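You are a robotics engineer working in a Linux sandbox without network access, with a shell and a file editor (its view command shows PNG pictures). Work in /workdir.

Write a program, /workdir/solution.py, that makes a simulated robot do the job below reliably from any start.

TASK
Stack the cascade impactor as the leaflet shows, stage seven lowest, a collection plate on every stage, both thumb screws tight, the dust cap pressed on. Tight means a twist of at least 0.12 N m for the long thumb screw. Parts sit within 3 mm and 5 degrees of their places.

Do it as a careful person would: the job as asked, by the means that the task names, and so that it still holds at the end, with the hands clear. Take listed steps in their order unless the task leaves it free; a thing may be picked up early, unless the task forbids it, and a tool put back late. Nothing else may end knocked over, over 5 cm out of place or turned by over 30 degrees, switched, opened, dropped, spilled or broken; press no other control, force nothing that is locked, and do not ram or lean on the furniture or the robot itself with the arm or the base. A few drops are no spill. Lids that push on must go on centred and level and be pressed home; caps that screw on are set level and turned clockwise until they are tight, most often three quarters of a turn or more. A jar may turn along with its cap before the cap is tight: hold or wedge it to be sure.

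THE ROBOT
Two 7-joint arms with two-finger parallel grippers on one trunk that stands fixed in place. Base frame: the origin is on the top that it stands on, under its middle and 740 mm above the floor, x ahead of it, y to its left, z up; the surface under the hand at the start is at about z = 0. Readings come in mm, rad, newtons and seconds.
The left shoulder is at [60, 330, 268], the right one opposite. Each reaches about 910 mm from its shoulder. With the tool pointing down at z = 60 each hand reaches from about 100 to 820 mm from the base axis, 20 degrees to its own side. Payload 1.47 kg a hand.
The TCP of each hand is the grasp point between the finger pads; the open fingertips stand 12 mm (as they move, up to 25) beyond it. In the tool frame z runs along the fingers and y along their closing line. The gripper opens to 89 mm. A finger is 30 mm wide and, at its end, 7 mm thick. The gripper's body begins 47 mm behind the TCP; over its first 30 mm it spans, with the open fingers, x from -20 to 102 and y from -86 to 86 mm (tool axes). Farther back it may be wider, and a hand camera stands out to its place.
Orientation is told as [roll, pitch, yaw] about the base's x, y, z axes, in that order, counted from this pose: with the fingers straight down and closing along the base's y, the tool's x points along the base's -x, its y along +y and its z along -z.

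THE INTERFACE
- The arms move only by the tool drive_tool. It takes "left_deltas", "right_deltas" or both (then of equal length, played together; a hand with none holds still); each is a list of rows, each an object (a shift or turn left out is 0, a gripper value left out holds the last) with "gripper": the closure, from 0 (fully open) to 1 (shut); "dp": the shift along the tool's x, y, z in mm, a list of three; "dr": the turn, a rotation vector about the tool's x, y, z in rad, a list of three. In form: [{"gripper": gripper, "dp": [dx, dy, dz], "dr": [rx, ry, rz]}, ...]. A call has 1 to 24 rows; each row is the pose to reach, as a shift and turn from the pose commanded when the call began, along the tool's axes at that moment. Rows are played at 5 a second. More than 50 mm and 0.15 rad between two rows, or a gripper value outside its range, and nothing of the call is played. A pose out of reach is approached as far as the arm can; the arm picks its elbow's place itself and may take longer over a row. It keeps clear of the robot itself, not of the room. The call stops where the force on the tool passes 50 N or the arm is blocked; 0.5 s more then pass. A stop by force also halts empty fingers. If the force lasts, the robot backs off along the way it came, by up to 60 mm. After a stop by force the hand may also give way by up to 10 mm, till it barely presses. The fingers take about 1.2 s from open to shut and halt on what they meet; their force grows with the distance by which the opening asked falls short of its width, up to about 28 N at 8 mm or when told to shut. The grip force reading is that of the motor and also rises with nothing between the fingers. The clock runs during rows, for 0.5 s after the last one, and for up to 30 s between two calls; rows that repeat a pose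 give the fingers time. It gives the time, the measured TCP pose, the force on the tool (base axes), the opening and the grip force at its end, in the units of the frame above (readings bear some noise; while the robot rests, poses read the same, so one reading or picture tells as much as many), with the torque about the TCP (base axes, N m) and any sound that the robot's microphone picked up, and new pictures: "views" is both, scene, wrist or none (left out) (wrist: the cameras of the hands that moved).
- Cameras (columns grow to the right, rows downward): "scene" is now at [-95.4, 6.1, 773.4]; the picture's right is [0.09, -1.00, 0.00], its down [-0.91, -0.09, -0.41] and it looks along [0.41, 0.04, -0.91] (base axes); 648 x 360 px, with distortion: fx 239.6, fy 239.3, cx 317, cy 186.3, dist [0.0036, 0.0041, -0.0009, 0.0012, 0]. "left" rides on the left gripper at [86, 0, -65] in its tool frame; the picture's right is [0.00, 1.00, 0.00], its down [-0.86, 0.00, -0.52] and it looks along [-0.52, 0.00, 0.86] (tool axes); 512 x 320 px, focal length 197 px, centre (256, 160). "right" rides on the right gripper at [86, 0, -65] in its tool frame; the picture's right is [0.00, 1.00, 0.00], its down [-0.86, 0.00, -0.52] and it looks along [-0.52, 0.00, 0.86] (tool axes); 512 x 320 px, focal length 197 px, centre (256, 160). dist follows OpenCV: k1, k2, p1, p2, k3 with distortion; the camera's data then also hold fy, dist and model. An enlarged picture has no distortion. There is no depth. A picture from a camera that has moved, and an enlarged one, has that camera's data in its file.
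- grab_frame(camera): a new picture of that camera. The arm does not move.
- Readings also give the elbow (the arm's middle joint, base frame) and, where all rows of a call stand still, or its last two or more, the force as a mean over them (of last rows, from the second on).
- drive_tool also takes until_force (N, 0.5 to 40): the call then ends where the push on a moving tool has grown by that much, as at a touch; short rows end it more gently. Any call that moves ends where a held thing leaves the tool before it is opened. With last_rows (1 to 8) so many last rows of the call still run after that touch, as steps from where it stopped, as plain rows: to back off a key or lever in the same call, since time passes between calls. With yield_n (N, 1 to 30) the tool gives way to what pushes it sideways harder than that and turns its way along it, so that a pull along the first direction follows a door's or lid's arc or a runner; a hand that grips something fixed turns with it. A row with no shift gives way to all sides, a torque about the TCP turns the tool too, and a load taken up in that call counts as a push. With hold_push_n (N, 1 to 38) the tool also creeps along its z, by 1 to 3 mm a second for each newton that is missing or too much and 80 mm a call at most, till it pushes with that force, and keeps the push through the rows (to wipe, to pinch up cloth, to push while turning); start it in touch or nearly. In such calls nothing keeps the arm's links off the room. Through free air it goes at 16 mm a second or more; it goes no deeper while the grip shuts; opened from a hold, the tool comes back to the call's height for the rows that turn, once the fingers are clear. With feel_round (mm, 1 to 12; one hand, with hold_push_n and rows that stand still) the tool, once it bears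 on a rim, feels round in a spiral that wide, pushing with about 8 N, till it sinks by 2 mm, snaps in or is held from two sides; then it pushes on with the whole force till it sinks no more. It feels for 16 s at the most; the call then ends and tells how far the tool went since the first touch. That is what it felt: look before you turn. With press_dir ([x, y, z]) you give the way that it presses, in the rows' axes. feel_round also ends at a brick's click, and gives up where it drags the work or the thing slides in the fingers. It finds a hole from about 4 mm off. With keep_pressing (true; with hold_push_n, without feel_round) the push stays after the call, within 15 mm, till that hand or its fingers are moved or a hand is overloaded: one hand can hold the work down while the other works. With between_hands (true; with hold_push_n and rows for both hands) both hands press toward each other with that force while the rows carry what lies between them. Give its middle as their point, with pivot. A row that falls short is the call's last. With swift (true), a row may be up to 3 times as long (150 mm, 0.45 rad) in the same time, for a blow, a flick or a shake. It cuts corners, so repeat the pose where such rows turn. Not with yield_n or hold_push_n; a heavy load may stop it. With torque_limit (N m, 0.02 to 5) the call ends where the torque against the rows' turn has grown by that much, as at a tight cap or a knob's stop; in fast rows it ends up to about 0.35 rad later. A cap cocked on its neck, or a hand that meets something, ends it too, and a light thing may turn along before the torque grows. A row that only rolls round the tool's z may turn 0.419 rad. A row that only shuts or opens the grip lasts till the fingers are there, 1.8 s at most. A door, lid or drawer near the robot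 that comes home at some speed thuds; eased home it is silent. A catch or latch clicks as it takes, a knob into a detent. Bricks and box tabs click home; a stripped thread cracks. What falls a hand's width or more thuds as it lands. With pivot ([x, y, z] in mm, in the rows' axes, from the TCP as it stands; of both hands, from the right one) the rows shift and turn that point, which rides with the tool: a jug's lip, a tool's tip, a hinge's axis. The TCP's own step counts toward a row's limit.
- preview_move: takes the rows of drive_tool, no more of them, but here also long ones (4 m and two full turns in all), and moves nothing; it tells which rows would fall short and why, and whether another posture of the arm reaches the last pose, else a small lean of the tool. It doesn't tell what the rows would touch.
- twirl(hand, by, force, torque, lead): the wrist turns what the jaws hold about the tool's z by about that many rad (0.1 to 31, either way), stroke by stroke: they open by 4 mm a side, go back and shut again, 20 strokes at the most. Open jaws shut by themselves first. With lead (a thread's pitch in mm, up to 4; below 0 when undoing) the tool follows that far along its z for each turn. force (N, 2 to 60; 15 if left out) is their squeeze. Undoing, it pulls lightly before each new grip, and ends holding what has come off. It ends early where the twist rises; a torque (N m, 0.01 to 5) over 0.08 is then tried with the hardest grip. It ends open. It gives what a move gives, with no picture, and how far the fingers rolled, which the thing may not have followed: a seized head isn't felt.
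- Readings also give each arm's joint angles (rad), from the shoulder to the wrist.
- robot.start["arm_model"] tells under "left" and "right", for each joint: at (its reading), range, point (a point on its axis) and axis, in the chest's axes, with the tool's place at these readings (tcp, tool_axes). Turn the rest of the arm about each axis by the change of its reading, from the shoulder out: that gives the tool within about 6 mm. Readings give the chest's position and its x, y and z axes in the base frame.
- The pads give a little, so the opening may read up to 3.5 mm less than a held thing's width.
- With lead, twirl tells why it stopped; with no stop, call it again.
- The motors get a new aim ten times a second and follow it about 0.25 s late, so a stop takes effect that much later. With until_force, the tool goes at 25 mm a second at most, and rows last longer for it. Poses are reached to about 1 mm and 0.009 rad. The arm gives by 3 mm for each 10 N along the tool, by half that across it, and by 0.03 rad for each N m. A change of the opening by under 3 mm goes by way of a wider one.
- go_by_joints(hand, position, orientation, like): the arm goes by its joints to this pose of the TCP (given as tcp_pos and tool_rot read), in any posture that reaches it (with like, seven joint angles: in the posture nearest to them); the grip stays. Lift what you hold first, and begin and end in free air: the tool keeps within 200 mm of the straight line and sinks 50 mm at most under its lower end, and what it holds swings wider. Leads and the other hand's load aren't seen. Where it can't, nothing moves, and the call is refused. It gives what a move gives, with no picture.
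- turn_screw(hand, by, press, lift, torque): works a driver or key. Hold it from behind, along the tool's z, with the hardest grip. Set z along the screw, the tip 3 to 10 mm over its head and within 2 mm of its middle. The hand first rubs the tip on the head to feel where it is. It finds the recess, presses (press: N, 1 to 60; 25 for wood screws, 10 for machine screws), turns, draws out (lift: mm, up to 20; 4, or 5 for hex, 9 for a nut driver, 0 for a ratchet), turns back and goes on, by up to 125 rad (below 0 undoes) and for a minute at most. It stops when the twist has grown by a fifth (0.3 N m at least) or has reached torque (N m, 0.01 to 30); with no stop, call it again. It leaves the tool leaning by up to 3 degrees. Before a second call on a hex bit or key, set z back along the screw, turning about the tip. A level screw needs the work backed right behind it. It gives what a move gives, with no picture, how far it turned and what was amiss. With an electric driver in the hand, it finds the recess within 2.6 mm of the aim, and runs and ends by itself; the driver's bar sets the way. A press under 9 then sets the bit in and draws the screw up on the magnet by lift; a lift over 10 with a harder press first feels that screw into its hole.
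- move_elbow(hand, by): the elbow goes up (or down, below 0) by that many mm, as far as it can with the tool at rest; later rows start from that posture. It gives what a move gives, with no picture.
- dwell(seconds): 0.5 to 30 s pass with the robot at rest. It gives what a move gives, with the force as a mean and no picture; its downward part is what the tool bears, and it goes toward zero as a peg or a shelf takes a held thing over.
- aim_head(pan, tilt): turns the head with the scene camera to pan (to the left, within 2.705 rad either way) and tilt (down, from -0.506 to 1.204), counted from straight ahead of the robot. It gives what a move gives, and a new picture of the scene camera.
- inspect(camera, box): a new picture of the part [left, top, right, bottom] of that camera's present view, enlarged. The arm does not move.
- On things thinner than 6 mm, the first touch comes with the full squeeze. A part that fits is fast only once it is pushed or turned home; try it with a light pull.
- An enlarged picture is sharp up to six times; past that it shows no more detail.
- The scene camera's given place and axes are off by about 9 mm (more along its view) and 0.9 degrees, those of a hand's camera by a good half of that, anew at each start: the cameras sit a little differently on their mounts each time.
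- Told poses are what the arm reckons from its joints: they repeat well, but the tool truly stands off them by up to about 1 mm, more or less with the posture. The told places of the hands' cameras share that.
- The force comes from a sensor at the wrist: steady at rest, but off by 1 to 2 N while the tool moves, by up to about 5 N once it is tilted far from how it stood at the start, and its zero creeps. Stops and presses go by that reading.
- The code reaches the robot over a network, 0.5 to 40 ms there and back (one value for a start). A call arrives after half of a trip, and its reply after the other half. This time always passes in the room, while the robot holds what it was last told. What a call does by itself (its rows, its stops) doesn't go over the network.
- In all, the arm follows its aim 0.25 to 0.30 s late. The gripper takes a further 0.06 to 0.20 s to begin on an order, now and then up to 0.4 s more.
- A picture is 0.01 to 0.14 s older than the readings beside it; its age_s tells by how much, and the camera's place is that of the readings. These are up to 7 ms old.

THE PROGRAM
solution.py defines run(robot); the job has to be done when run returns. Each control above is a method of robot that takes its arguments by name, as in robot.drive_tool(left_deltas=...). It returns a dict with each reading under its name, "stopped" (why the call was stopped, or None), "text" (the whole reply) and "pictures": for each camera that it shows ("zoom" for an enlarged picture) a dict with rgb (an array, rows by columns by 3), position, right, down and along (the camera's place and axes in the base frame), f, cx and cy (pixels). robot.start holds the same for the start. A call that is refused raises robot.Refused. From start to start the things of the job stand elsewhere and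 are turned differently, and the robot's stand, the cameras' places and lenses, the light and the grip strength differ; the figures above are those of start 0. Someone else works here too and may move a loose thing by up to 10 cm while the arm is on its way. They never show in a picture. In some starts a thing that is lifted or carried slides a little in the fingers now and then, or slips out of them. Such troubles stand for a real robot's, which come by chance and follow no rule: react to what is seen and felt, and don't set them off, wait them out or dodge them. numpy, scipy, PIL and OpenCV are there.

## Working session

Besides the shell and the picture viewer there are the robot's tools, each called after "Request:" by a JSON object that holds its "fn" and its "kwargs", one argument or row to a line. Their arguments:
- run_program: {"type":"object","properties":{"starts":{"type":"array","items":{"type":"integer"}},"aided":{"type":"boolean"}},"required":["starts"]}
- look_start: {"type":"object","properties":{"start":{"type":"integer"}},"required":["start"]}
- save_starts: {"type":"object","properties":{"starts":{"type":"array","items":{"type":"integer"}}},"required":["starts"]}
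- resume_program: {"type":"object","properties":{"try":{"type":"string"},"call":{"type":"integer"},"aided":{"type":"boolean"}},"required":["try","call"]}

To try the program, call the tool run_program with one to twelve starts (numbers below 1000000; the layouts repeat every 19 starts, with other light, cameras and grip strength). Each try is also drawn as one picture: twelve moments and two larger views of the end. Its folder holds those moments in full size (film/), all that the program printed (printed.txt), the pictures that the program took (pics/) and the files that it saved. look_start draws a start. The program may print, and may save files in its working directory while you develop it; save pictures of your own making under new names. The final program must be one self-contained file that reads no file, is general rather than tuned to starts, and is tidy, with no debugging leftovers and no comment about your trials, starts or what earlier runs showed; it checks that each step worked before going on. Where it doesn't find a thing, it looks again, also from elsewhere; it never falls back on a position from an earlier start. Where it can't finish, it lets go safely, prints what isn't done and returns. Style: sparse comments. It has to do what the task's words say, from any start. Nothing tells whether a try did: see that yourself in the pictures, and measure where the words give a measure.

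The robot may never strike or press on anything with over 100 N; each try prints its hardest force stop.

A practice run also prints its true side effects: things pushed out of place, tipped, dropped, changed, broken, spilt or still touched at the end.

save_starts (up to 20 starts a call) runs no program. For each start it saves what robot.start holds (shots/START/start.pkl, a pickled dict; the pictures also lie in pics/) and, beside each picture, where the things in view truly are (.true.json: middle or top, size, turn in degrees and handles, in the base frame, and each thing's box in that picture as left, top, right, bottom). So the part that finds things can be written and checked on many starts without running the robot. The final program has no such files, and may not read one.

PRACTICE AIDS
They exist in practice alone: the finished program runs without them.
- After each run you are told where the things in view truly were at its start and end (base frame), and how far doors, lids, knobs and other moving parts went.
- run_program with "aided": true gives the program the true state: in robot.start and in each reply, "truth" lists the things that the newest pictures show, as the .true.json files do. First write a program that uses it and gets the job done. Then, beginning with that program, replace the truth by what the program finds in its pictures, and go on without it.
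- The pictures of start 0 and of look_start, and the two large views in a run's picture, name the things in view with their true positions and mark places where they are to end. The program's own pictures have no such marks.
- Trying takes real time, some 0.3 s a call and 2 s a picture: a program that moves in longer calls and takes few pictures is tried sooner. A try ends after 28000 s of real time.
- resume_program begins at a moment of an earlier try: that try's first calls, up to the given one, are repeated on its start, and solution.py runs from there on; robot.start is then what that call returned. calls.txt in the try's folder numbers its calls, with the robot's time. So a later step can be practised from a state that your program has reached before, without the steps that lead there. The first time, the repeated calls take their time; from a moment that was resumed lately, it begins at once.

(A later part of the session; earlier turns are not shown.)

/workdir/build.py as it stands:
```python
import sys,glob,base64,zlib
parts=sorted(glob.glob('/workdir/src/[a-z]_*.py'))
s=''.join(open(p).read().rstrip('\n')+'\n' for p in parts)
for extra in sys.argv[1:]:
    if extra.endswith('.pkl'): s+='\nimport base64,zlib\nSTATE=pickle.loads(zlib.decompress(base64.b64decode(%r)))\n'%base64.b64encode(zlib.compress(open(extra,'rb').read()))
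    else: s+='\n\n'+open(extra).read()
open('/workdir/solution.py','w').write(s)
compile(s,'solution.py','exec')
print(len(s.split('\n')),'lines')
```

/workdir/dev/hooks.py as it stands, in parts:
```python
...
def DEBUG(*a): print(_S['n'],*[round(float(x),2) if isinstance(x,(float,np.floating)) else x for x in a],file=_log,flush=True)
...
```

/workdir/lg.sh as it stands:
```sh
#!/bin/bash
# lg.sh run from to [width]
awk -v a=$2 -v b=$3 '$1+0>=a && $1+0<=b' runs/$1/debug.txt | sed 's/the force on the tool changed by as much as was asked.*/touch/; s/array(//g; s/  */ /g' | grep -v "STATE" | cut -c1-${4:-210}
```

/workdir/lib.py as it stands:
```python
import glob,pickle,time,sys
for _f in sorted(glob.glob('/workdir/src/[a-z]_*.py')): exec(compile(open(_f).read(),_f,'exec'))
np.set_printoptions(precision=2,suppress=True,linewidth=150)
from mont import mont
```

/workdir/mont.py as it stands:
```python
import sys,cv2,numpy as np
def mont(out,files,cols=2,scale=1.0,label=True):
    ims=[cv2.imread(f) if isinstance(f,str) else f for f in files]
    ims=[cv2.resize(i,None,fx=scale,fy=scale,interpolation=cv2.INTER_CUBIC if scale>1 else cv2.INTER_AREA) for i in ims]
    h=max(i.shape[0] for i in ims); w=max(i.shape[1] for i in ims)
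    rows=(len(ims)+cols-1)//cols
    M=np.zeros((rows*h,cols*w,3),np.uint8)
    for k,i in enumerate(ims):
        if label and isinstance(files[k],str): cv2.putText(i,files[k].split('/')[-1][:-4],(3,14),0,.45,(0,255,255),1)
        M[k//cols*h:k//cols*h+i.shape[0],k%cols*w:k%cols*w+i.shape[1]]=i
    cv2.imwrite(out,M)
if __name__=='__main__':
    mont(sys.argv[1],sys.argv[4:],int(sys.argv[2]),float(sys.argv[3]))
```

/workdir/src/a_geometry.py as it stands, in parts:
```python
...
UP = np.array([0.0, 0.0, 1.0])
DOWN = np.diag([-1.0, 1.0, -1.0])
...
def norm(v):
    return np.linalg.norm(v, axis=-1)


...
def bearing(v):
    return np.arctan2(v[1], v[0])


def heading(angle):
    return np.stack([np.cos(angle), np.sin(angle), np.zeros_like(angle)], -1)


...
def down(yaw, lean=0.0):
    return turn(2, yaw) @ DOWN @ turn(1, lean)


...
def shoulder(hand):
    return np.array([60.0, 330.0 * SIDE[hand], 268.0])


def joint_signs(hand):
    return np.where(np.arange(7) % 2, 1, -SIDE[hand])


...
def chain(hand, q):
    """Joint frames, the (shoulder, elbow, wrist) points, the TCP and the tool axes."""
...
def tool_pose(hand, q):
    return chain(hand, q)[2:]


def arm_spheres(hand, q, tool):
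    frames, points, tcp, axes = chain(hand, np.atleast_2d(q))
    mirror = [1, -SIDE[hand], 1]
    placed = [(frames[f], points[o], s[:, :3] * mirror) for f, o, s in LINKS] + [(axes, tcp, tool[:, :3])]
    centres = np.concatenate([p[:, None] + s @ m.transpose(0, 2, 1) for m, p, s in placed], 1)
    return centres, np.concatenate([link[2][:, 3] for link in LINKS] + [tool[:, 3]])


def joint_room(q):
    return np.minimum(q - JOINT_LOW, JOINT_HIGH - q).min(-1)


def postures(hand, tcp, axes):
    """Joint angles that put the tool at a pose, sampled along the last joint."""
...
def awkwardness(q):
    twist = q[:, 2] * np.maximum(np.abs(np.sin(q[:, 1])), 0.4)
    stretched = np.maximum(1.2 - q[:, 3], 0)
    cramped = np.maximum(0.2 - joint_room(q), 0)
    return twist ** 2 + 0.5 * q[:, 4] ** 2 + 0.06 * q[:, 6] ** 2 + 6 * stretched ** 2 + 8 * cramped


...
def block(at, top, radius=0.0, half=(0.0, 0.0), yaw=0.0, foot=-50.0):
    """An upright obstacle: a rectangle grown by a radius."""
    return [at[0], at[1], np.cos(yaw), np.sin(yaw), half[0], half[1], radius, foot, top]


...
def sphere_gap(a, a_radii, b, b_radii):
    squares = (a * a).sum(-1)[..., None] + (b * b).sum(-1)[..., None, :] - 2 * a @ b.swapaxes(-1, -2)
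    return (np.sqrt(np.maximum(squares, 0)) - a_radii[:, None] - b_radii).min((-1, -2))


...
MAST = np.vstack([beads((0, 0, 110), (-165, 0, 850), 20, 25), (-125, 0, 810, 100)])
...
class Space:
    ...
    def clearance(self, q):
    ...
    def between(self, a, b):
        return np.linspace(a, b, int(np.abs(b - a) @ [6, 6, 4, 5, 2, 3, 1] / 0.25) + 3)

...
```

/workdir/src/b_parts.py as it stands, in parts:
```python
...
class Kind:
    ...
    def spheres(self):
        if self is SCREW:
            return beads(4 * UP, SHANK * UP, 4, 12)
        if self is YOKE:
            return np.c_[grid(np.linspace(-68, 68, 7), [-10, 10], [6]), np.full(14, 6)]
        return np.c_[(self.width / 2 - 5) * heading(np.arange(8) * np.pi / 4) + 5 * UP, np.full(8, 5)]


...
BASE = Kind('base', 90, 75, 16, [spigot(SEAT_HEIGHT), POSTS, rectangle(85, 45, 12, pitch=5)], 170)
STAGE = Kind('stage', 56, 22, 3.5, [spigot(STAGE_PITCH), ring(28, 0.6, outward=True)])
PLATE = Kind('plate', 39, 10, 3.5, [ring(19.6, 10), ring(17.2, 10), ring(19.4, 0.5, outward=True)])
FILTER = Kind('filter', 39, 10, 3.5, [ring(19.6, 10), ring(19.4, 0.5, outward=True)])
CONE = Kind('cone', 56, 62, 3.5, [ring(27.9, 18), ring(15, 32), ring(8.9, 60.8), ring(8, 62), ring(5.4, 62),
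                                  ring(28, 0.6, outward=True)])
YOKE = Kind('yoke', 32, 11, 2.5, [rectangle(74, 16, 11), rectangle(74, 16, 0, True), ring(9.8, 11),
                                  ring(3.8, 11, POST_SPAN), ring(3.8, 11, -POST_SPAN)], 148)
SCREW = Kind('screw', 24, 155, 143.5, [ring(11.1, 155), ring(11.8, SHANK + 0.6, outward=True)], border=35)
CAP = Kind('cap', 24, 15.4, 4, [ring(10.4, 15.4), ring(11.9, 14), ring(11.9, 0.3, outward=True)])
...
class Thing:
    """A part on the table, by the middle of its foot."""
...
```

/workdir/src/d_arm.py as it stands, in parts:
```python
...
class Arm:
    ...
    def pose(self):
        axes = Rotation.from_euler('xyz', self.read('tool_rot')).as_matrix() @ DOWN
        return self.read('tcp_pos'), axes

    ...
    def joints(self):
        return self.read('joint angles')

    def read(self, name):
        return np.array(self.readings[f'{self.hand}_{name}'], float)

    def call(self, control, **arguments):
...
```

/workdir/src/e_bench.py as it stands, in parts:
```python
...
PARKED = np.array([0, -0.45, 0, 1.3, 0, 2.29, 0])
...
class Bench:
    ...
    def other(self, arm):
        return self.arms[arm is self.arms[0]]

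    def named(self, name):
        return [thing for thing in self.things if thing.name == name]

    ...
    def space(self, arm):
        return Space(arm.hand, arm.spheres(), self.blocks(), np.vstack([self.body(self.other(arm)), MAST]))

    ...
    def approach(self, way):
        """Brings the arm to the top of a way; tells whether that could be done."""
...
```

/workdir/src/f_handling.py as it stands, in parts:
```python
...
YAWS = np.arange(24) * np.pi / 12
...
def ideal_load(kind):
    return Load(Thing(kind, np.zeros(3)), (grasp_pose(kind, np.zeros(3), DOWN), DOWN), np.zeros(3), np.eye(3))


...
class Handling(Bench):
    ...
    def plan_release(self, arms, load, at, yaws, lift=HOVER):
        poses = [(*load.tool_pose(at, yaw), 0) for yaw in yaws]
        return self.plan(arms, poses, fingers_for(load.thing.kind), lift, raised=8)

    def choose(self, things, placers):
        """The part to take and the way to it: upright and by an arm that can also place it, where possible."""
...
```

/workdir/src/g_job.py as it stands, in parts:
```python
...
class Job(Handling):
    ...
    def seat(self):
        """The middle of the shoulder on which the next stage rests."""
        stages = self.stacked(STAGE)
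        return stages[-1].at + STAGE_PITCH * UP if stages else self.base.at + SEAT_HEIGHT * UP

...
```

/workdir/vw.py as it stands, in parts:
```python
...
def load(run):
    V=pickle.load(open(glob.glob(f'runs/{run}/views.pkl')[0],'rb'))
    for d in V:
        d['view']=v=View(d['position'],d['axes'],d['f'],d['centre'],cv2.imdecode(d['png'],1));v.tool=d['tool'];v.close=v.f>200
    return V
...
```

```bash
cd /workdir && sed -i 's/| grep -v "STATE"/| sed "s\/hardest press of base, trunk or arm so far: [0-9]* N | stops so far: [0-9]*\/\/" | grep -v "STATE\\|\\(left\\|right\\) $"/' lg.sh && ./lg.sh 021_start96 502 674 200; sed -n '465,470p' runs/021_start96/calls.txt | cut -c1-420
```

```text
503 seen yoke right [283.79 54.24 0. ] ('yoke', [284.7 , 53.42, 0.45]), 0.66) cost 1.53 [ 1.3 0.23 -0.25 2.54 -0.08 0.13 0.35]
509 grip True 31.8 28.6 [-0.2 -0.2 1.3] [-0.47 -0.02 0.09]
519 load [-8.64 0. 28.34] [-8.63 -0.26 28.41] 0.56 [-8.75 -0.22 28.68] -0.01 0.58
523 * drive_tool right  | stopped in row 8 (right hand): touch
523 aside [160. -50. 0.] 0.14
530 seen yoke left [160. -50. 0.] ('yoke', [160.04, -50.19, -0.29]), 0.64) cost 0.32 [ 1.19 0.16 0.11 2.53 -0.04 0.45 0.3 ]
536 grip True 31.8 28.1 [ 0.7 0.7 -0.7] [ 0.19 0.3 -0.45]
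541 load [ 0.29 0. 26.6 ] [ 0.16 0.25 26.84] 0.57 [ 0.18 0.24 26.79] 0.0 0.58
542 locate [198.1 150.11 160. ] [-0.68 0.41 0.67] 0.0 0.59
543 locate [200.73 147.41 0. ] [-1.3 2.43 -1.5 ] -0.0 0.19
548 * drive_tool left  | stopped in row 23 (left hand): touch
548 placed yoke gap -0.61 [0.5 0.9 0.2] [ 0.59 -0.44 -0.61] drift [-2. 0.68]
551 locate [197.42 150.52 192. ] [ 0.33 -0.33 -0.3 ] 0.0 0.57
552 BLOCKED go_by_joints refused: it found no way there; nothing moved right [-41.38 -93.45 176.42] [ 2.03 -0.78 -0.04 2.6 -0.03 1.32 -0.35] 1.01 from [ 1.34 -0.45 0.03 1.3 0.01 2.29 -0.02] other [ 0.
557 seen screw right [-41.38 -93.45 8. ] ('screw', [-53.59, -94.82, 8.92]), 0.5) cost 1.33 [ 2.16 -0.74 -0.17 2.8 -0.13 1.07 -2.1 ]
563 grip True 23.7 28.3 [-0.1 0.3 0. ] [ 0.01 -0.21 -0.32]
569 load [ -0.51 0. 168.1 ] [ -0.2 -0.24 168.11] 0.5 [ 3.14 -0.18 167.67] 0.02 0.52
570 tip [ -0.35 -0.41 168.11] 0.48
571 yoke [0.64 0.32 0. ] -0.01 -0.0 0.44
573 tip [ -0.39 -0.41 168.11] 0.49
573 hole [240.69 108.01 203. ] 0.52
583 yoke [0.64 0.63 0. ] 0.0 -0.01 0.41
587 * drive_tool right  | stopped in row 9 (right hand): touch
587 post 70.99 [-2.1 -1.7 -0.1]
613 run down to 65.65
622 seen screw right [-117.37 -71.81 8. ] ('screw', [-117.54, -72.4 , 8.58]), 0.62) cost 1.04 [ 2.17 -0.48 0. 2.65 0. 0.97 0.6 ]
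628 grip True 24.1 28.0 [-0.1 0.6 0. ] [-0.05 0.11 0.18]
630 BLOCKED no clear way for the right arm right [156.9 192.05 233.9 ] [ 1.32 0.25 0.08 1.23 -0.02 1.67 1.4 ] 0.85 from [ 2.09 -0.56 0.07 2.47 0.04 1.24 0.56] other [ 0.2 -0.45 -0. 1.31 0. 2.29 -0. ]
635 load [ -0.11 0. 168.6 ] [ -0.91 -0.19 168.76] 0.61 [ 0.76 -0.12 168.35] 0.01 0.62
636 tip [ 0.2 -2.15 168.76] 0.54
637 yoke [1.54 0.09 0. ] -0.03 -0.0 0.4
639 tip [ 0.29 -2.16 168.74] 0.52
639 hole [157.29 194.17 203. ] 0.49
644 yoke [ 1.46 -0.02 0. ] 0.0 0.01 0.36
648 * drive_tool right  | stopped in row 13 (right hand): touch
648 post 70.85 [-0.5 0.7 0.4]
651 * drive_tool right right hand out of reach, approached as far as the arm can: row 7 (row 7: the arm would meet the other arm; short by 0.0 mm and 0.175 rad) | 
652 * drive_tool right right hand out of reach, approached as far as the arm can: row 12 (row 12: the arm would meet the robot's body; short by 0.0 mm and 0.087 rad) | 
655 * drive_tool right right hand out of reach, approached as far as the arm can: row 12 (row 12: the arm would meet the other arm; short by 0.0 mm and 0.349 rad) | 
656 * drive_tool right right hand out of reach, approached as far as the arm can: row 12 (row 12: the arm would meet the robot's body; short by 0.0 mm and 0.052 rad) | 
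659 * drive_tool right right hand out of reach, approached as far as the arm can: row 12 (row 12: the arm would meet the other arm; short by 0.0 mm and 0.314 rad) | 
660 * drive_tool right right hand out of reach, approached as far as the arm can: row 13 (row 13: the arm would meet the robot's body; short by 0.0 mm and 0.419 rad) | 
663 * drive_tool right right hand out of reach, approached as far as the arm can: row 12 (row 12: the arm would meet the other arm; short by 0.0 mm and 0.262 rad) | 
664 * drive_tool right  | stopped in row 5 (right hand): the torque grew by the amount asked; the commanded pose is now the measured one
664 run down to 68.33
671 knob [156.78 192.05 68.33] ([156.9 , 200.06, 68.33]), 0.48434144258499146)
673 * drive_tool left  | stopped in row 5 (left hand): touch
673 TROUBLE tightening the knob is not where it should be
465 666.8 s go_by_joints
466 671.2 s go_by_joints
467 672.8 s go_by_joints
468 674.0 s go_by_joints
469 676.7 s go_by_joints
470 678.6 s go_by_joints
```

View /workdir/runs/021_start96/film.png

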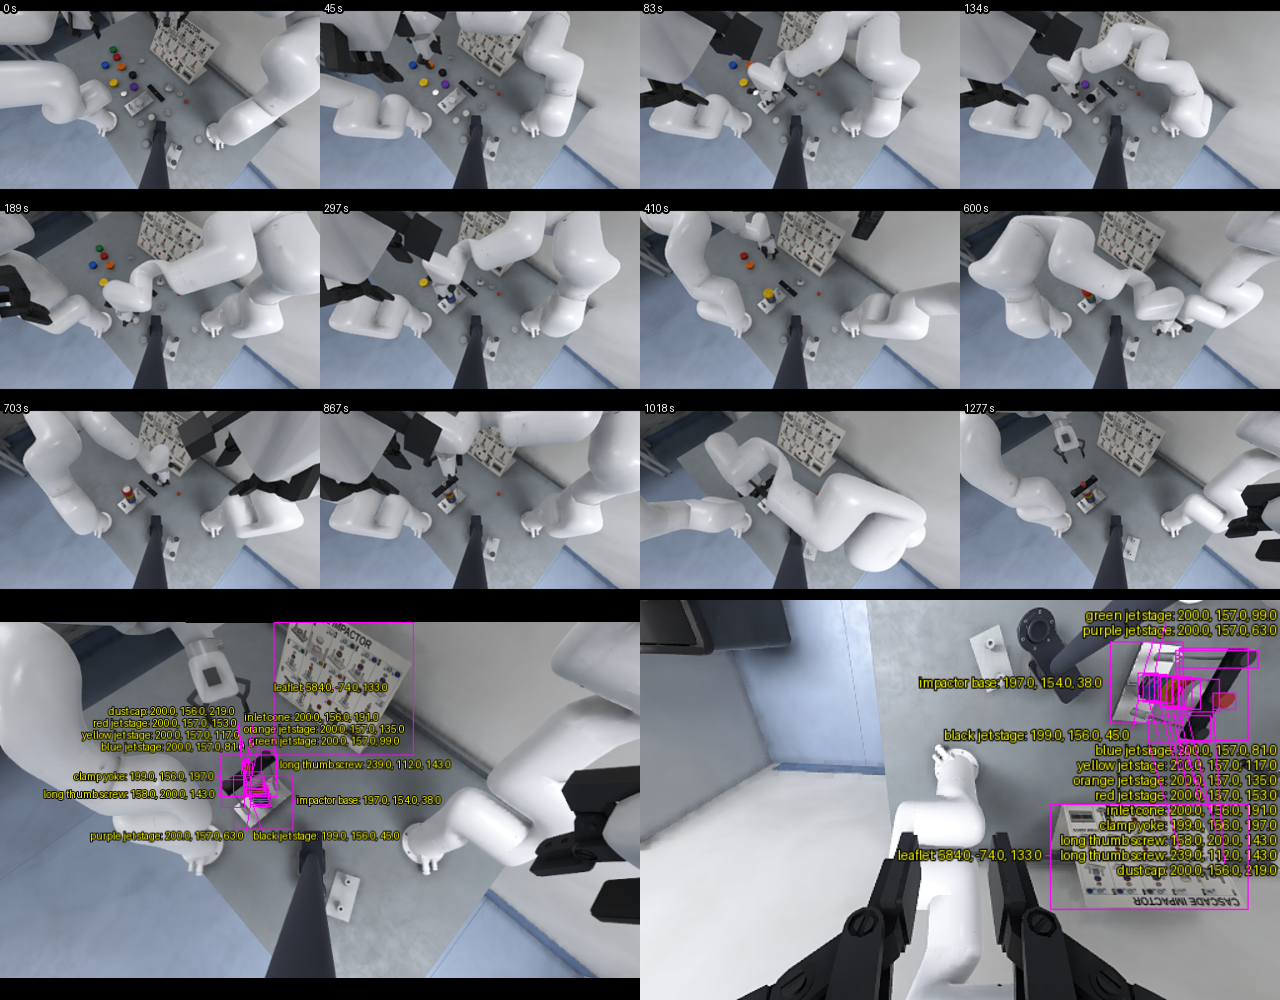

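```bash
cd /workdir && cat > st.py <<'EOF'
from lib import *
import lib
lib.DEBUG=DEBUG=lambda *a:print('   D',*a)
_K={k.name:k for k in (BASE,STAGE,PLATE,FILTER,CONE,YOKE,SCREW,CAP)}
def _u(d):
    t=Thing(_K[d['kind']],d['at']);t.__dict__.update({**d,'kind':t.kind});return t
class R0: pass
def restore(run,n,verbose=True):
    s=pickle.load(open(f'runs/{run}/state{n}.pkl','rb'));r=R0()
    pic=dict(position=np.zeros(3),right=[1.,0,0],down=[0,1.,0],along=[0,0,1.],f=197.0,cx=256,cy=160,rgb=np.zeros((320,512,3),np.uint8))
    r.start={**s['readings'],'pictures':{'left':pic,'right':pic}}
    j=Job(r);j.things=[_u(d) for d in s['things']];j.stack=[_u(d) for d in s['stack']];j.__dict__.update(s['rest'])
    for a,d in zip(j.arms,s['arms']):
        a.__dict__.update(d['d'])
        def jump(q,a=a):
            if verbose: print('jump',a.hand,a.joints,'->',q)
            j.readings[a.hand+'_joint angles']=q;p,ax=tool_pose(a.hand,q);j.readings[a.hand+'_tcp_pos']=p;a.aim=p,ax
            j.readings[a.hand+'_tool_rot']=Rotation.from_matrix(ax@DOWN).as_euler('xyz')
        a.jump=jump
    return j
def states(run): return sorted(int(p.split('state')[-1][:-4]) for p in glob.glob(f'runs/{run}/state*.pkl'))
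EOF
cat > t26.py <<'EOF'
from st import *
j=restore('021_start96',464)
print(np.array(j.fixtures[-1]),np.array(j.fixtures[0]))
ways = {arm: j.plan_release([arm], ideal_load(CONE), j.seat(), YAWS) for arm in j.arms}
costs = {arm: way.cost for arm, way in ways.items() if way}
pl={arm: costs[arm] - min(costs.values()) for arm in sorted(costs, key=costs.get)}
t,w=j.choose(j.named('cone'),pl);j.approach(w)
EOF
python3 t26.py; ls runs/021_start96/pics | head -14; ls runs/021_start96/film
```

```text
[1062.05 -522.69    0.71   -0.7   500.   2000.      0.    -50.   2000.  ] [608.73 -70.87   0.73  -0.69  95.   220.     8.   -50.    33.  ]
jump left [ 0.82 -0.9   0.06  2.52  0.04  1.52  0.07] -> [ 0.8  -0.45  0.    1.3   0.    2.29  0.  ]
jump right [ 2.52 -0.45  0.03  1.29  0.02  2.29 -0.04] -> [ 0.86 -0.95 -0.41  1.83  0.68  1.93  0.28]
jump right [ 0.86 -0.95 -0.41  1.83  0.68  1.93  0.28] -> [ 0.84 -0.1  -0.01  2.42 -0.    0.82  0.05]
000_left.json
000_left.png
000_right.json
000_right.png
000_scene.json
000_scene.png
007_scene.json
007_scene.png
008_zoom.json
008_zoom.png
009_zoom.json
009_zoom.png
010_zoom.json
010_zoom.png
00_0s.png
01_45s.png
02_83s.png
03_134s.png
04_189s.png
05_297s.png
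06_410s.png
07_600s.png
08_703s.png
09_867s.png
10_1018s.png
11_1277s.png
```

```bash
cd /workdir && cat > t26.py <<'EOF'
from st import *
j=restore('021_start96',464)
a=j.arms[1];j.arms[0].jump(np.array([.8,-.45,0,1.3,0,2.29,0]))
Q=np.array([[ 2.52,-0.45,0.03,1.29,0.02,2.29,-0.04],[ 0.86,-0.95,-0.41,1.83,0.68,1.93,0.28],[0.84,-0.1,-0.01,2.42,0,0.82,0.05]])
for p,r in zip(Q,Q[1:]):
    way=tool_pose('right',np.linspace(p,r,9))[0];print('dev',norm(way - np.linspace(way[0], way[-1], 9)).max())
    for q in np.linspace(p,r,7):
        f,pts,tcp,ax=chain('right',q);c,rad=arm_spheres('right',q,a.spheres())
        print(q[:2],'elbow',pts[1].round(),'wrist',pts[2].round(),'tcp',tcp.round(),'clear',j.space(a).clearance(q),'mast',sphere_gap(c,rad,MAST[:,:3],MAST[:,3]))
EOF
python3 t26.py; sed -n '462,468p' runs/021_start96/calls.txt
```

```text
jump left [ 0.82 -0.9   0.06  2.52  0.04  1.52  0.07] -> [ 0.8  -0.45  0.    1.3   0.    2.29  0.  ]
dev 61.14789205082474
[ 2.52 -0.45] elbow [ 124. -378.  555.] wrist [ -46. -267.  841.] tcp [-112. -224.  595.] clear [41.91] mast [86.81]
[ 2.24 -0.53] elbow [ 126. -410.  547.] wrist [  10. -241.  832.] tcp [ -73. -190.  593.] clear [29.62] mast [62.24]
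[ 1.97 -0.62] elbow [ 115. -445.  537.] wrist [  71. -240.  819.] tcp [ -29. -168.  593.] clear [30.29] mast [63.58]
[ 1.69 -0.7 ] elbow [  88. -477.  525.] wrist [ 127. -267.  804.] tcp [  18. -158.  596.] clear [54.1] mast [111.21]
[ 1.41 -0.78] elbow [  47. -501.  511.] wrist [ 168. -315.  784.] tcp [  65. -163.  602.] clear [80.18] mast [163.36]
[ 1.14 -0.87] elbow [  -5. -511.  495.] wrist [ 185. -378.  760.] tcp [ 108. -181.  612.] clear [101.48] mast [207.68]
[ 0.86 -0.95] elbow [ -61. -503.  478.] wrist [ 174. -444.  732.] tcp [ 143. -212.  625.] clear [100.86] mast [210.95]
dev 94.83805454878345
[ 0.86 -0.95] elbow [ -61. -503.  478.] wrist [ 174. -444.  732.] tcp [ 143. -212.  625.] clear [100.86] mast [210.95]
[ 0.86 -0.81] elbow [ -43. -476.  506.] wrist [ 216. -356.  710.] tcp [ 209. -142.  565.] clear [101.49] mast [210.77]
[ 0.85 -0.67] elbow [ -22. -446.  529.] wrist [ 251. -275.  669.] tcp [264. -91. 488.] clear [96.86] mast [210.59]
[ 0.85 -0.52] elbow [   1. -414.  547.] wrist [ 276. -206.  611.] tcp [305. -58. 401.] clear [98.38] mast [210.41]
[ 0.85 -0.38] elbow [  25. -381.  559.] wrist [ 289. -151.  542.] tcp [330. -39. 312.] clear [103.51] mast [210.24]
[ 0.84 -0.24] elbow [  50. -347.  565.] wrist [ 291. -112.  466.] tcp [339. -32. 225.] clear [103.53] mast [210.06]
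[ 0.84 -0.1 ] elbow [  76. -313.  565.] wrist [280. -89. 388.] tcp [332. -33. 142.] clear [59.21] mast [209.88]
462 661.1 s drive_tool
463 663.3 s drive_tool
464 663.3 s inspect
465 666.8 s go_by_joints
466 671.2 s go_by_joints
467 672.8 s go_by_joints
468 674.0 s go_by_joints
```

```bash
cd /workdir && python3 mont.py tmp/m.png 2 1.0 runs/021_start96/pics/000_scene.png runs/021_start96/pics/007_scene.png runs/021_start96/film/07_600s.png runs/021_start96/film/08_703s.png
```

```text
(no output)
```

View /workdir/tmp/m.png

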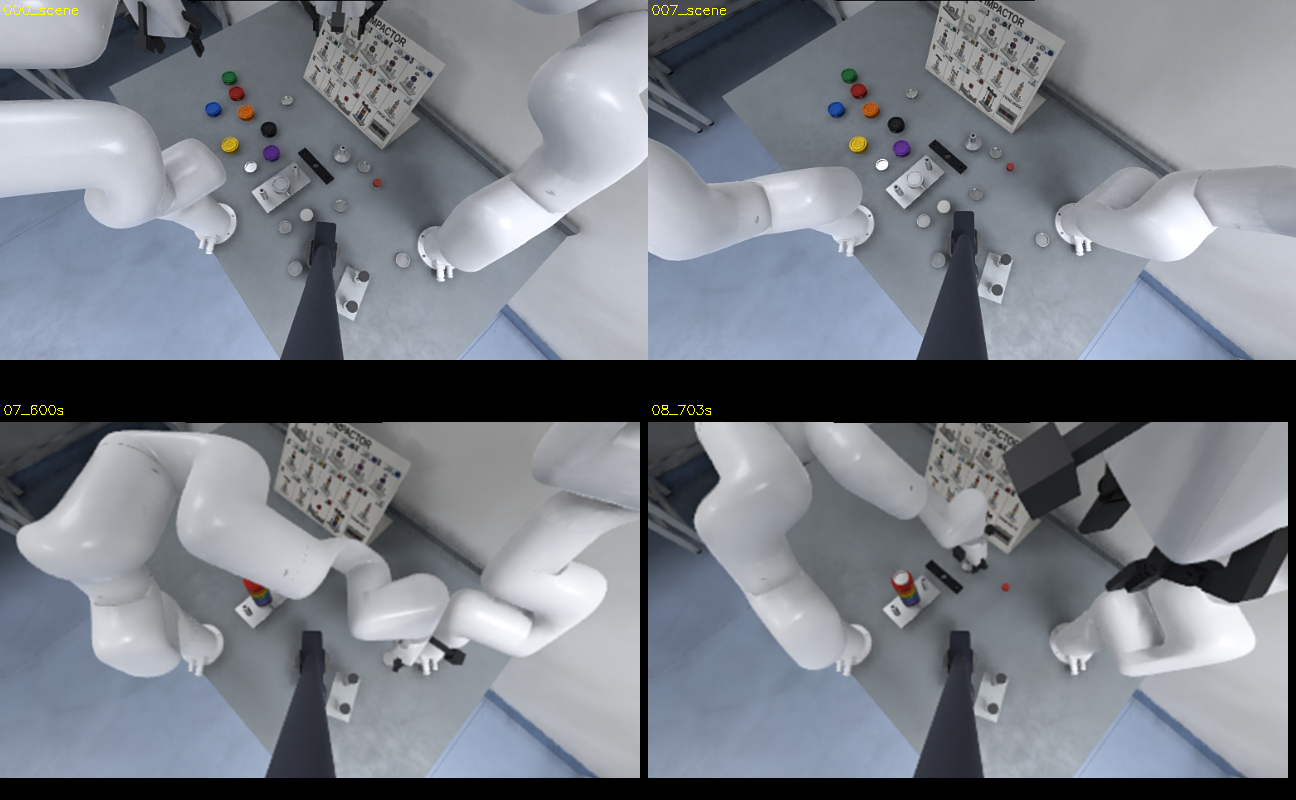

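```bash
cd /workdir && cat > dev/lookup.py <<'EOF'
def run(robot):
    j=Job(robot)
    for arm in j.arms:
        azimuth = bearing(arm.pose[0] - shoulder(arm.hand)) * joint_signs(arm.hand)[0]
    P=[]
    for pan,tilt in ((-1.0,0.1),(0.0,0.1),(1.0,0.1),(2.4,0.2),(-2.4,0.2)):
        r=j.call('aim_head',pan=pan,tilt=tilt);P.append(r['pictures']['scene'])
    import pickle;pickle.dump(P,open('up.pkl','wb'))
EOF
python3 build.py dev/lookup.py
```

```text
1794 lines
```

Request:
{"fn": "run_program", "kwargs": {
  "starts": [96,95,100,104],
  "aided": true
}}

```text
start 96: the program ran to its end; ended at 11 s after 5 calls; force stops 0; side effects: none; picture: runs/022_start96/film.png
truly, at the start (base frame, mm): impactor base middle [196.0, 150.0, 38.0], turned 135.0 degrees; backup filter middle [115.0, 62.0, 5.0], turned -46.0 degrees; black jet stage middle [405.0, 231.0, 11.0], turned 36.0 degrees; collection plate middle [256.0, 263.0, 5.0], turned 74.0 degrees; purple jet stage middle [313.0, 204.0, 11.0], turned -54.0 degrees; collection plate middle [296.0, -104.0, 5.0], turned 46.0 degrees; blue jet stage middle [469.0, 446.0, 11.0], turned 46.0 degrees; collection plate middle [-43.0, 73.0, 5.0], turned 128.0 degrees; green jet stage middle [620.0, 424.0, 11.0], turned -138.0 degrees; collection plate middle [70.0, 120.0, 5.0], turned 13.0 degrees; yellow jet stage middle [327.0, 348.0, 11.0], turned 25.0 degrees; collection plate middle [14.0, -224.0, 5.0], turned -68.0 degrees; orange jet stage middle [465.0, 324.0, 11.0], turned -110.0 degrees; collection plate middle [154.0, -37.0, 5.0], turned -71.0 degrees; red jet stage middle [549.0, 379.0, 11.0], turned 69.0 degrees; collection plate middle [538.0, 187.0, 5.0], turned -4.0 degrees
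truly, at the end (base frame, mm): impactor base middle [196.0, 150.0, 38.0], turned 135.0 degrees; black jet stage middle [405.0, 231.0, 11.0], turned 36.0 degrees; collection plate middle [256.0, 263.0, 5.0], turned 74.0 degrees; purple jet stage middle [313.0, 204.0, 11.0], turned -54.0 degrees; blue jet stage middle [469.0, 446.0, 11.0], turned 46.0 degrees; green jet stage middle [620.0, 424.0, 11.0], turned -138.0 degrees; yellow jet stage middle [327.0, 348.0, 11.0], turned 25.0 degrees; orange jet stage middle [465.0, 324.0, 11.0], turned -110.0 degrees; red jet stage middle [549.0, 379.0, 11.0], turned 69.0 degrees; collection plate middle [538.0, 187.0, 5.0], turned -4.0 degrees; inlet cone middle [329.0, -29.0, 31.0], turned 98.0 degrees; clamp yoke middle [285.0, 54.0, 6.0], turned -134.0 degrees; leaflet middle [584.0, -74.0, 133.0], turned -133.0 degrees

start 95: the program ran to its end; ended at 11 s after 5 calls; force stops 0; side effects: none; picture: runs/022_start95/film.png
truly, at the start (base frame, mm): impactor base middle [274.0, 152.0, 38.0], turned -141.0 degrees; backup filter middle [224.0, -42.0, 5.0], turned 58.0 degrees; black jet stage middle [424.0, 207.0, 11.0], turned 10.0 degrees; collection plate middle [45.0, 236.0, 5.0], turned 32.0 degrees; purple jet stage middle [387.0, 61.0, 11.0], turned -44.0 degrees; collection plate middle [138.0, -143.0, 5.0], turned 95.0 degrees; blue jet stage middle [429.0, 472.0, 11.0], turned 144.0 degrees; collection plate middle [254.0, 285.0, 5.0], turned 144.0 degrees; green jet stage middle [350.0, -39.0, 11.0], turned -2.0 degrees; collection plate middle [110.0, 0.0, 5.0], turned -145.0 degrees; yellow jet stage middle [675.0, 303.0, 11.0], turned 86.0 degrees; collection plate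 middle [95.0, 183.0, 5.0], turned -157.0 degrees; orange jet stage middle [597.0, 479.0, 11.0], turned 103.0 degrees; collection plate middle [63.0, -68.0, 5.0], turned -26.0 degrees; red jet stage middle [598.0, 233.0, 11.0], turned -133.0 degrees; collection plate middle [139.0, 75.0, 5.0], turned -140.0 degrees
truly, at the end (base frame, mm): impactor base middle [274.0, 152.0, 38.0], turned -141.0 degrees; black jet stage middle [424.0, 207.0, 11.0], turned 10.0 degrees; purple jet stage middle [387.0, 61.0, 11.0], turned -44.0 degrees; blue jet stage middle [429.0, 472.0, 11.0], turned 144.0 degrees; green jet stage middle [350.0, -39.0, 11.0], turned -2.0 degrees; yellow jet stage middle [675.0, 303.0, 11.0], turned 86.0 degrees; orange jet stage middle [597.0, 479.0, 11.0], turned 103.0 degrees; red jet stage middle [598.0, 233.0, 11.0], turned -133.0 degrees; inlet cone middle [369.0, 315.0, 31.0], turned 174.0 degrees; clamp yoke middle [305.0, 412.0, 6.0], turned -128.0 degrees; leaflet middle [578.0, -37.0, 133.0], turned -136.0 degrees

start 100: the program ran to its end; ended at 11 s after 5 calls; force stops 0; side effects: none; picture: runs/022_start100/film.png
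truly, at the start (base frame, mm): impactor base middle [202.0, -53.0, 38.0], turned -93.0 degrees; backup filter middle [380.0, -108.0, 5.0], turned -163.0 degrees; black jet stage middle [295.0, 215.0, 11.0], turned 28.0 degrees; collection plate middle [94.0, -209.0, 5.0], turned 149.0 degrees; purple jet stage middle [196.0, 253.0, 11.0], turned -74.0 degrees; blue jet stage middle [171.0, 390.0, 11.0], turned 21.0 degrees; collection plate middle [358.0, -351.0, 5.0], turned -127.0 degrees; green jet stage middle [418.0, 103.0, 11.0], turned 90.0 degrees; collection plate middle [212.0, -252.0, 5.0], turned -108.0 degrees; yellow jet stage middle [91.0, 147.0, 11.0], turned -155.0 degrees; collection plate middle [58.0, -122.0, 5.0], turned -96.0 degrees; orange jet stage middle [384.0, 280.0, 11.0], turned 87.0 degrees; collection plate middle [254.0, -394.0, 5.0], turned 167.0 degrees; red jet stage middle [225.0, 100.0, 11.0], turned -80.0 degrees; collection plate middle [190.0, -331.0, 5.0], turned 3.0 degrees; inlet cone middle [503.0, 130.0, 31.0], turned 43.0 degrees
truly, at the end (base frame, mm): impactor base middle [202.0, -53.0, 38.0], turned -93.0 degrees; backup filter middle [380.0, -108.0, 5.0], turned -163.0 degrees; black jet stage middle [295.0, 215.0, 11.0], turned 28.0 degrees; collection plate middle [358.0, -351.0, 5.0], turned -127.0 degrees; green jet stage middle [418.0, 103.0, 11.0], turned 90.0 degrees; orange jet stage middle [384.0, 280.0, 11.0], turned 87.0 degrees; collection plate middle [254.0, -394.0, 5.0], turned 167.0 degrees; red jet stage middle [225.0, 100.0, 11.0], turned -80.0 degrees; inlet cone middle [503.0, 130.0, 31.0], turned 43.0 degrees; clamp yoke middle [318.0, 54.0, 6.0], turned 114.0 degrees; dust cap middle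 [301.0, -276.0, 8.0], turned 88.0 degrees; leaflet middle [560.0, -158.0, 133.0], turned -86.0 degrees

start 104: the program ran to its end; ended at 11 s after 5 calls; force stops 0; side effects: none; picture: runs/022_start104/film.png
truly, at the start (base frame, mm): impactor base middle [226.0, 129.0, 38.0], turned -95.0 degrees; backup filter middle [297.0, -75.0, 5.0], turned 56.0 degrees; black jet stage middle [120.0, 120.0, 11.0], turned -95.0 degrees; collection plate middle [226.0, -105.0, 5.0], turned -67.0 degrees; purple jet stage middle [111.0, -23.0, 11.0], turned -124.0 degrees; collection plate middle [330.0, -222.0, 5.0], turned 99.0 degrees; blue jet stage middle [495.0, 323.0, 11.0], turned -95.0 degrees; collection plate middle [332.0, -313.0, 5.0], turned 179.0 degrees; green jet stage middle [385.0, 163.0, 11.0], turned 54.0 degrees; collection plate middle [297.0, -150.0, 5.0], turned -99.0 degrees; yellow jet stage middle [315.0, 271.0, 11.0], turned -85.0 degrees; collection plate middle [128.0, -127.0, 5.0], turned 91.0 degrees; orange jet stage middle [307.0, 552.0, 11.0], turned 143.0 degrees; collection plate middle [161.0, -358.0, 5.0], turned 65.0 degrees; collection plate middle [391.0, 22.0, 5.0], turned 29.0 degrees; inlet cone middle [307.0, 373.0, 31.0], turned -49.0 degrees
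truly, at the end (base frame, mm): impactor base middle [226.0, 129.0, 38.0], turned -95.0 degrees; backup filter middle [297.0, -75.0, 5.0], turned 56.0 degrees; collection plate middle [330.0, -222.0, 5.0], turned 99.0 degrees; blue jet stage middle [495.0, 323.0, 11.0], turned -95.0 degrees; collection plate middle [332.0, -313.0, 5.0], turned 179.0 degrees; green jet stage middle [385.0, 163.0, 11.0], turned 54.0 degrees; collection plate middle [297.0, -150.0, 5.0], turned -99.0 degrees; yellow jet stage middle [315.0, 271.0, 11.0], turned -85.0 degrees; orange jet stage middle [307.0, 552.0, 11.0], turned 143.0 degrees; collection plate middle [391.0, 22.0, 5.0], turned 29.0 degrees; inlet cone middle [307.0, 373.0, 31.0], turned -49.0 degrees; clamp yoke middle [313.0, 130.0, 6.0], turned -90.0 degrees; dust cap middle [400.0, 79.0, 8.0], turned 76.0 degrees; leaflet middle [575.0, 53.0, 133.0], turned -99.0 degrees
```

```bash
cd /workdir && python3 mont.py tmp/m.png 3 0.7 $(for s in 96 95 100 104; do ls runs/022_start$s/pics/00[125]_scene.png; done)
```

```text
(no output)
```

View /workdir/tmp/m.png

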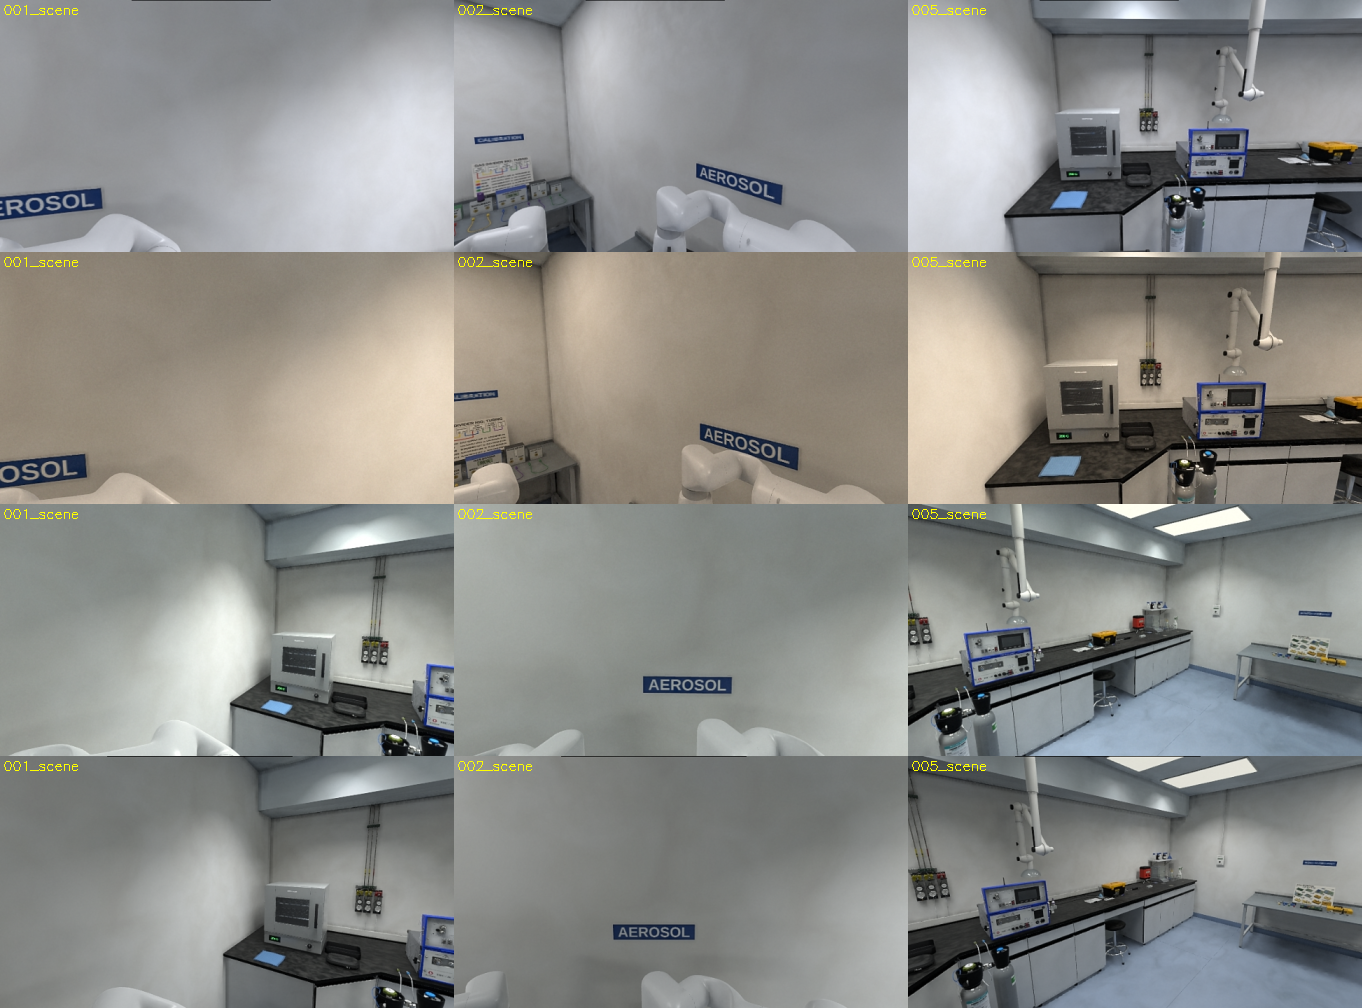

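```bash
cd /workdir && cat > dev/replay.py <<'EOF'
def run(robot):
    np.set_printoptions(precision=2,suppress=True,linewidth=200)
    j=Job(robot);L,R=j.arms
    for arm in j.arms:
        azimuth = bearing(arm.pose[0] - shoulder(arm.hand)) * joint_signs(arm.hand)[0]
        arm.jump(np.array([azimuth, -0.6, 0, 1.9, 0, 1.84, arm.joints[6]]))
        arm.jump(PARKED + azimuth * np.eye(7)[0])
    j.call('aim_head',pan=0,tilt=1.2)
    L.jump(np.array([.8,-.45,0,1.3,0,2.29,0]))
    for q in ([1.5,-0.45,0,1.3,0,2.29,0],[2.52,-0.45,0.03,1.29,0.02,2.29,-0.04],[0.86,-0.95,-0.41,1.83,0.68,1.93,0.28]):
        t=j.readings['time'];R.jump(np.array(q));print(np.array(q),R.joints,R.read('elbow'),round(j.readings['time']-t,1))
    print(j.readings['text'][-600:])
EOF
python3 build.py dev/replay.py
```

```text
1798 lines
```

Request:
{"fn": "run_program", "kwargs": {
  "starts": [96],
  "aided": true
}}

```text
start 96: the program crashed; ended at 17 s after 9 calls; force stops 0; side effects: none; picture: runs/023_start96/film.png
truly, at the start (base frame, mm): impactor base middle [196.0, 150.0, 38.0], turned 135.0 degrees; backup filter middle [115.0, 62.0, 5.0], turned -46.0 degrees; black jet stage middle [405.0, 231.0, 11.0], turned 36.0 degrees; collection plate middle [256.0, 263.0, 5.0], turned 74.0 degrees; purple jet stage middle [313.0, 204.0, 11.0], turned -54.0 degrees; collection plate middle [296.0, -104.0, 5.0], turned 46.0 degrees; blue jet stage middle [469.0, 446.0, 11.0], turned 46.0 degrees; collection plate middle [-43.0, 73.0, 5.0], turned 128.0 degrees; green jet stage middle [620.0, 424.0, 11.0], turned -138.0 degrees; collection plate middle [70.0, 120.0, 5.0], turned 13.0 degrees; yellow jet stage middle [327.0, 348.0, 11.0], turned 25.0 degrees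; collection plate middle [14.0, -224.0, 5.0], turned -68.0 degrees; orange jet stage middle [465.0, 324.0, 11.0], turned -110.0 degrees; collection plate middle [154.0, -37.0, 5.0], turned -71.0 degrees; red jet stage middle [549.0, 379.0, 11.0], turned 69.0 degrees; collection plate middle [538.0, 187.0, 5.0], turned -4.0 degrees
truly, at the end (base frame, mm): impactor base middle [196.0, 150.0, 38.0], turned 135.0 degrees; backup filter middle [115.0, 62.0, 5.0], turned -46.0 degrees; black jet stage middle [405.0, 231.0, 11.0], turned 36.0 degrees; collection plate middle [256.0, 263.0, 5.0], turned 74.0 degrees; purple jet stage middle [313.0, 204.0, 11.0], turned -54.0 degrees; collection plate middle [296.0, -104.0, 5.0], turned 46.0 degrees; blue jet stage middle [469.0, 446.0, 11.0], turned 46.0 degrees; collection plate middle [-43.0, 73.0, 5.0], turned 128.0 degrees; green jet stage middle [620.0, 424.0, 11.0], turned -138.0 degrees; collection plate middle [70.0, 120.0, 5.0], turned 13.0 degrees; yellow jet stage middle [327.0, 348.0, 11.0], turned 25.0 degrees; collection plate middle [14.0, -224.0, 5.0], turned -68.0 degrees; orange jet stage middle [465.0, 324.0, 11.0], turned -110.0 degrees; collection plate middle [154.0, -37.0, 5.0], turned -71.0 degrees; red jet stage middle [549.0, 379.0, 11.0], turned 69.0 degrees; collection plate middle [538.0, 187.0, 5.0], turned -4.0 degrees
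[ 1.5  -0.45  0.    1.3   0.    2.29  0.  ] [ 1.53 -0.45 -0.01  1.3  -0.01  2.29  0.01] [  58.  -409.8  555.1] 1.7
[ 2.52 -0.45  0.03  1.29  0.02  2.29 -0.04] [ 2.42 -0.45  0.07  1.29  0.05  2.29 -0.09] [ 117.8 -386.   555. ] 1.8
Traceback (most recent call last):
  File "solution.py", line 766, in call
    reply = getattr(self.robot, control)(**arguments)
Refused: it found no way there; nothing moved

During handling of the above exception, another exception occurred:

Traceback (most recent call last):
  File "solution.py", line 1796, in run
    t=j.readings['time'];R.jump(np.array(q));print(np.array(q),R.joints,R.read('elbow'),round(j.readings['time']-t,1))
                         ~~~~~~^^^^^^^^^^^^^
  File "solution.py", line 788, in jump
    reply = self.call('go_by_joints', hand=self.hand, position=tcp.tolist(), like=q.tolist(),
  File "solution.py", line 768, in call
    raise Blocked(f'{control} refused: {refusal}')
<run_path>.Blocked: go_by_joints refused: it found no way there; nothing moved
```

```bash
cd /workdir && cat > dev/jumps.py <<'EOF'
def run(robot):
    import pickle
    j=Job(robot);log=[];rng=np.random.default_rng(int(abs(j.arms[0].pose[0]@[1000,77,3])+robot.start['pictures']['scene']['rgb'].sum()))
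    j.fixtures=[block((1200,0),2000,0,(500,2000)),block((950,0),290,0,(500,2000)),block((0,0),170,0,(900,900))]
    for arm in j.arms:
        azimuth = bearing(arm.pose[0] - shoulder(arm.hand)) * joint_signs(arm.hand)[0]
        arm.jump(np.array([azimuth, -0.6, 0, 1.9, 0, 1.84, arm.joints[6]]))
        arm.jump(PARKED + azimuth * np.eye(7)[0])
    j.call('aim_head',pan=0,tilt=1.2)
    call=Arm.call
    def c(self,control,**a):
        e=dict(hand=self.hand,q0=self.joints,like=np.array(a['like']),other=j.other(self).joints,t0=j.readings['time']);log.append(e)
        r=call(self,control,**a);e.update(q1=self.joints,t1=r['time'],stopped=r['stopped'],text=[l for l in r['text'].split('\n') if not l.startswith(('left_','right_','chest','head','time','truth'))]);return r
    Arm.call=c
    while j.readings['time']<230 and len(log)<160:
        arm=j.arms[rng.integers(2)];u=rng.random()
        if u<0.55:
            tcp=shoulder(arm.hand)*[1,1,0]+rng.uniform(110,700)*heading(rng.uniform(-1,2.6)*joint_signs(arm.hand)[0])+rng.uniform(200,420)*UP
            Q=postures(arm.hand,tcp,down(rng.uniform(0,6.28),rng.choice([0,0,-.4,.5])))
            if not len(Q): continue
            q=Q[np.argsort(awkwardness(Q))[min(len(Q)-1,int(rng.exponential(5)))]]
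        elif u<0.7: q=PARKED+rng.uniform(-2.8,2.8)*np.eye(7)[0]
        else: q=arm.joints+rng.normal(0,.5,7)
        s=j.space(arm)
        if joint_room(q)<.05 or q[3]<.7 or s.clearance(s.between(arm.joints,q))[1:].min()<min(4,s.clearance(arm.joints)[0]-1): continue
        z=tool_pose(arm.hand,s.between(arm.joints,q))[0][:,2]
        if z.min()<min(z[0],z[-1])-25: continue
        try: arm.jump(q)
        except Trouble: pass
    pickle.dump(log,open('jumps.pkl','wb'))
EOF
python3 build.py dev/jumps.py
```

```text
1816 lines
```

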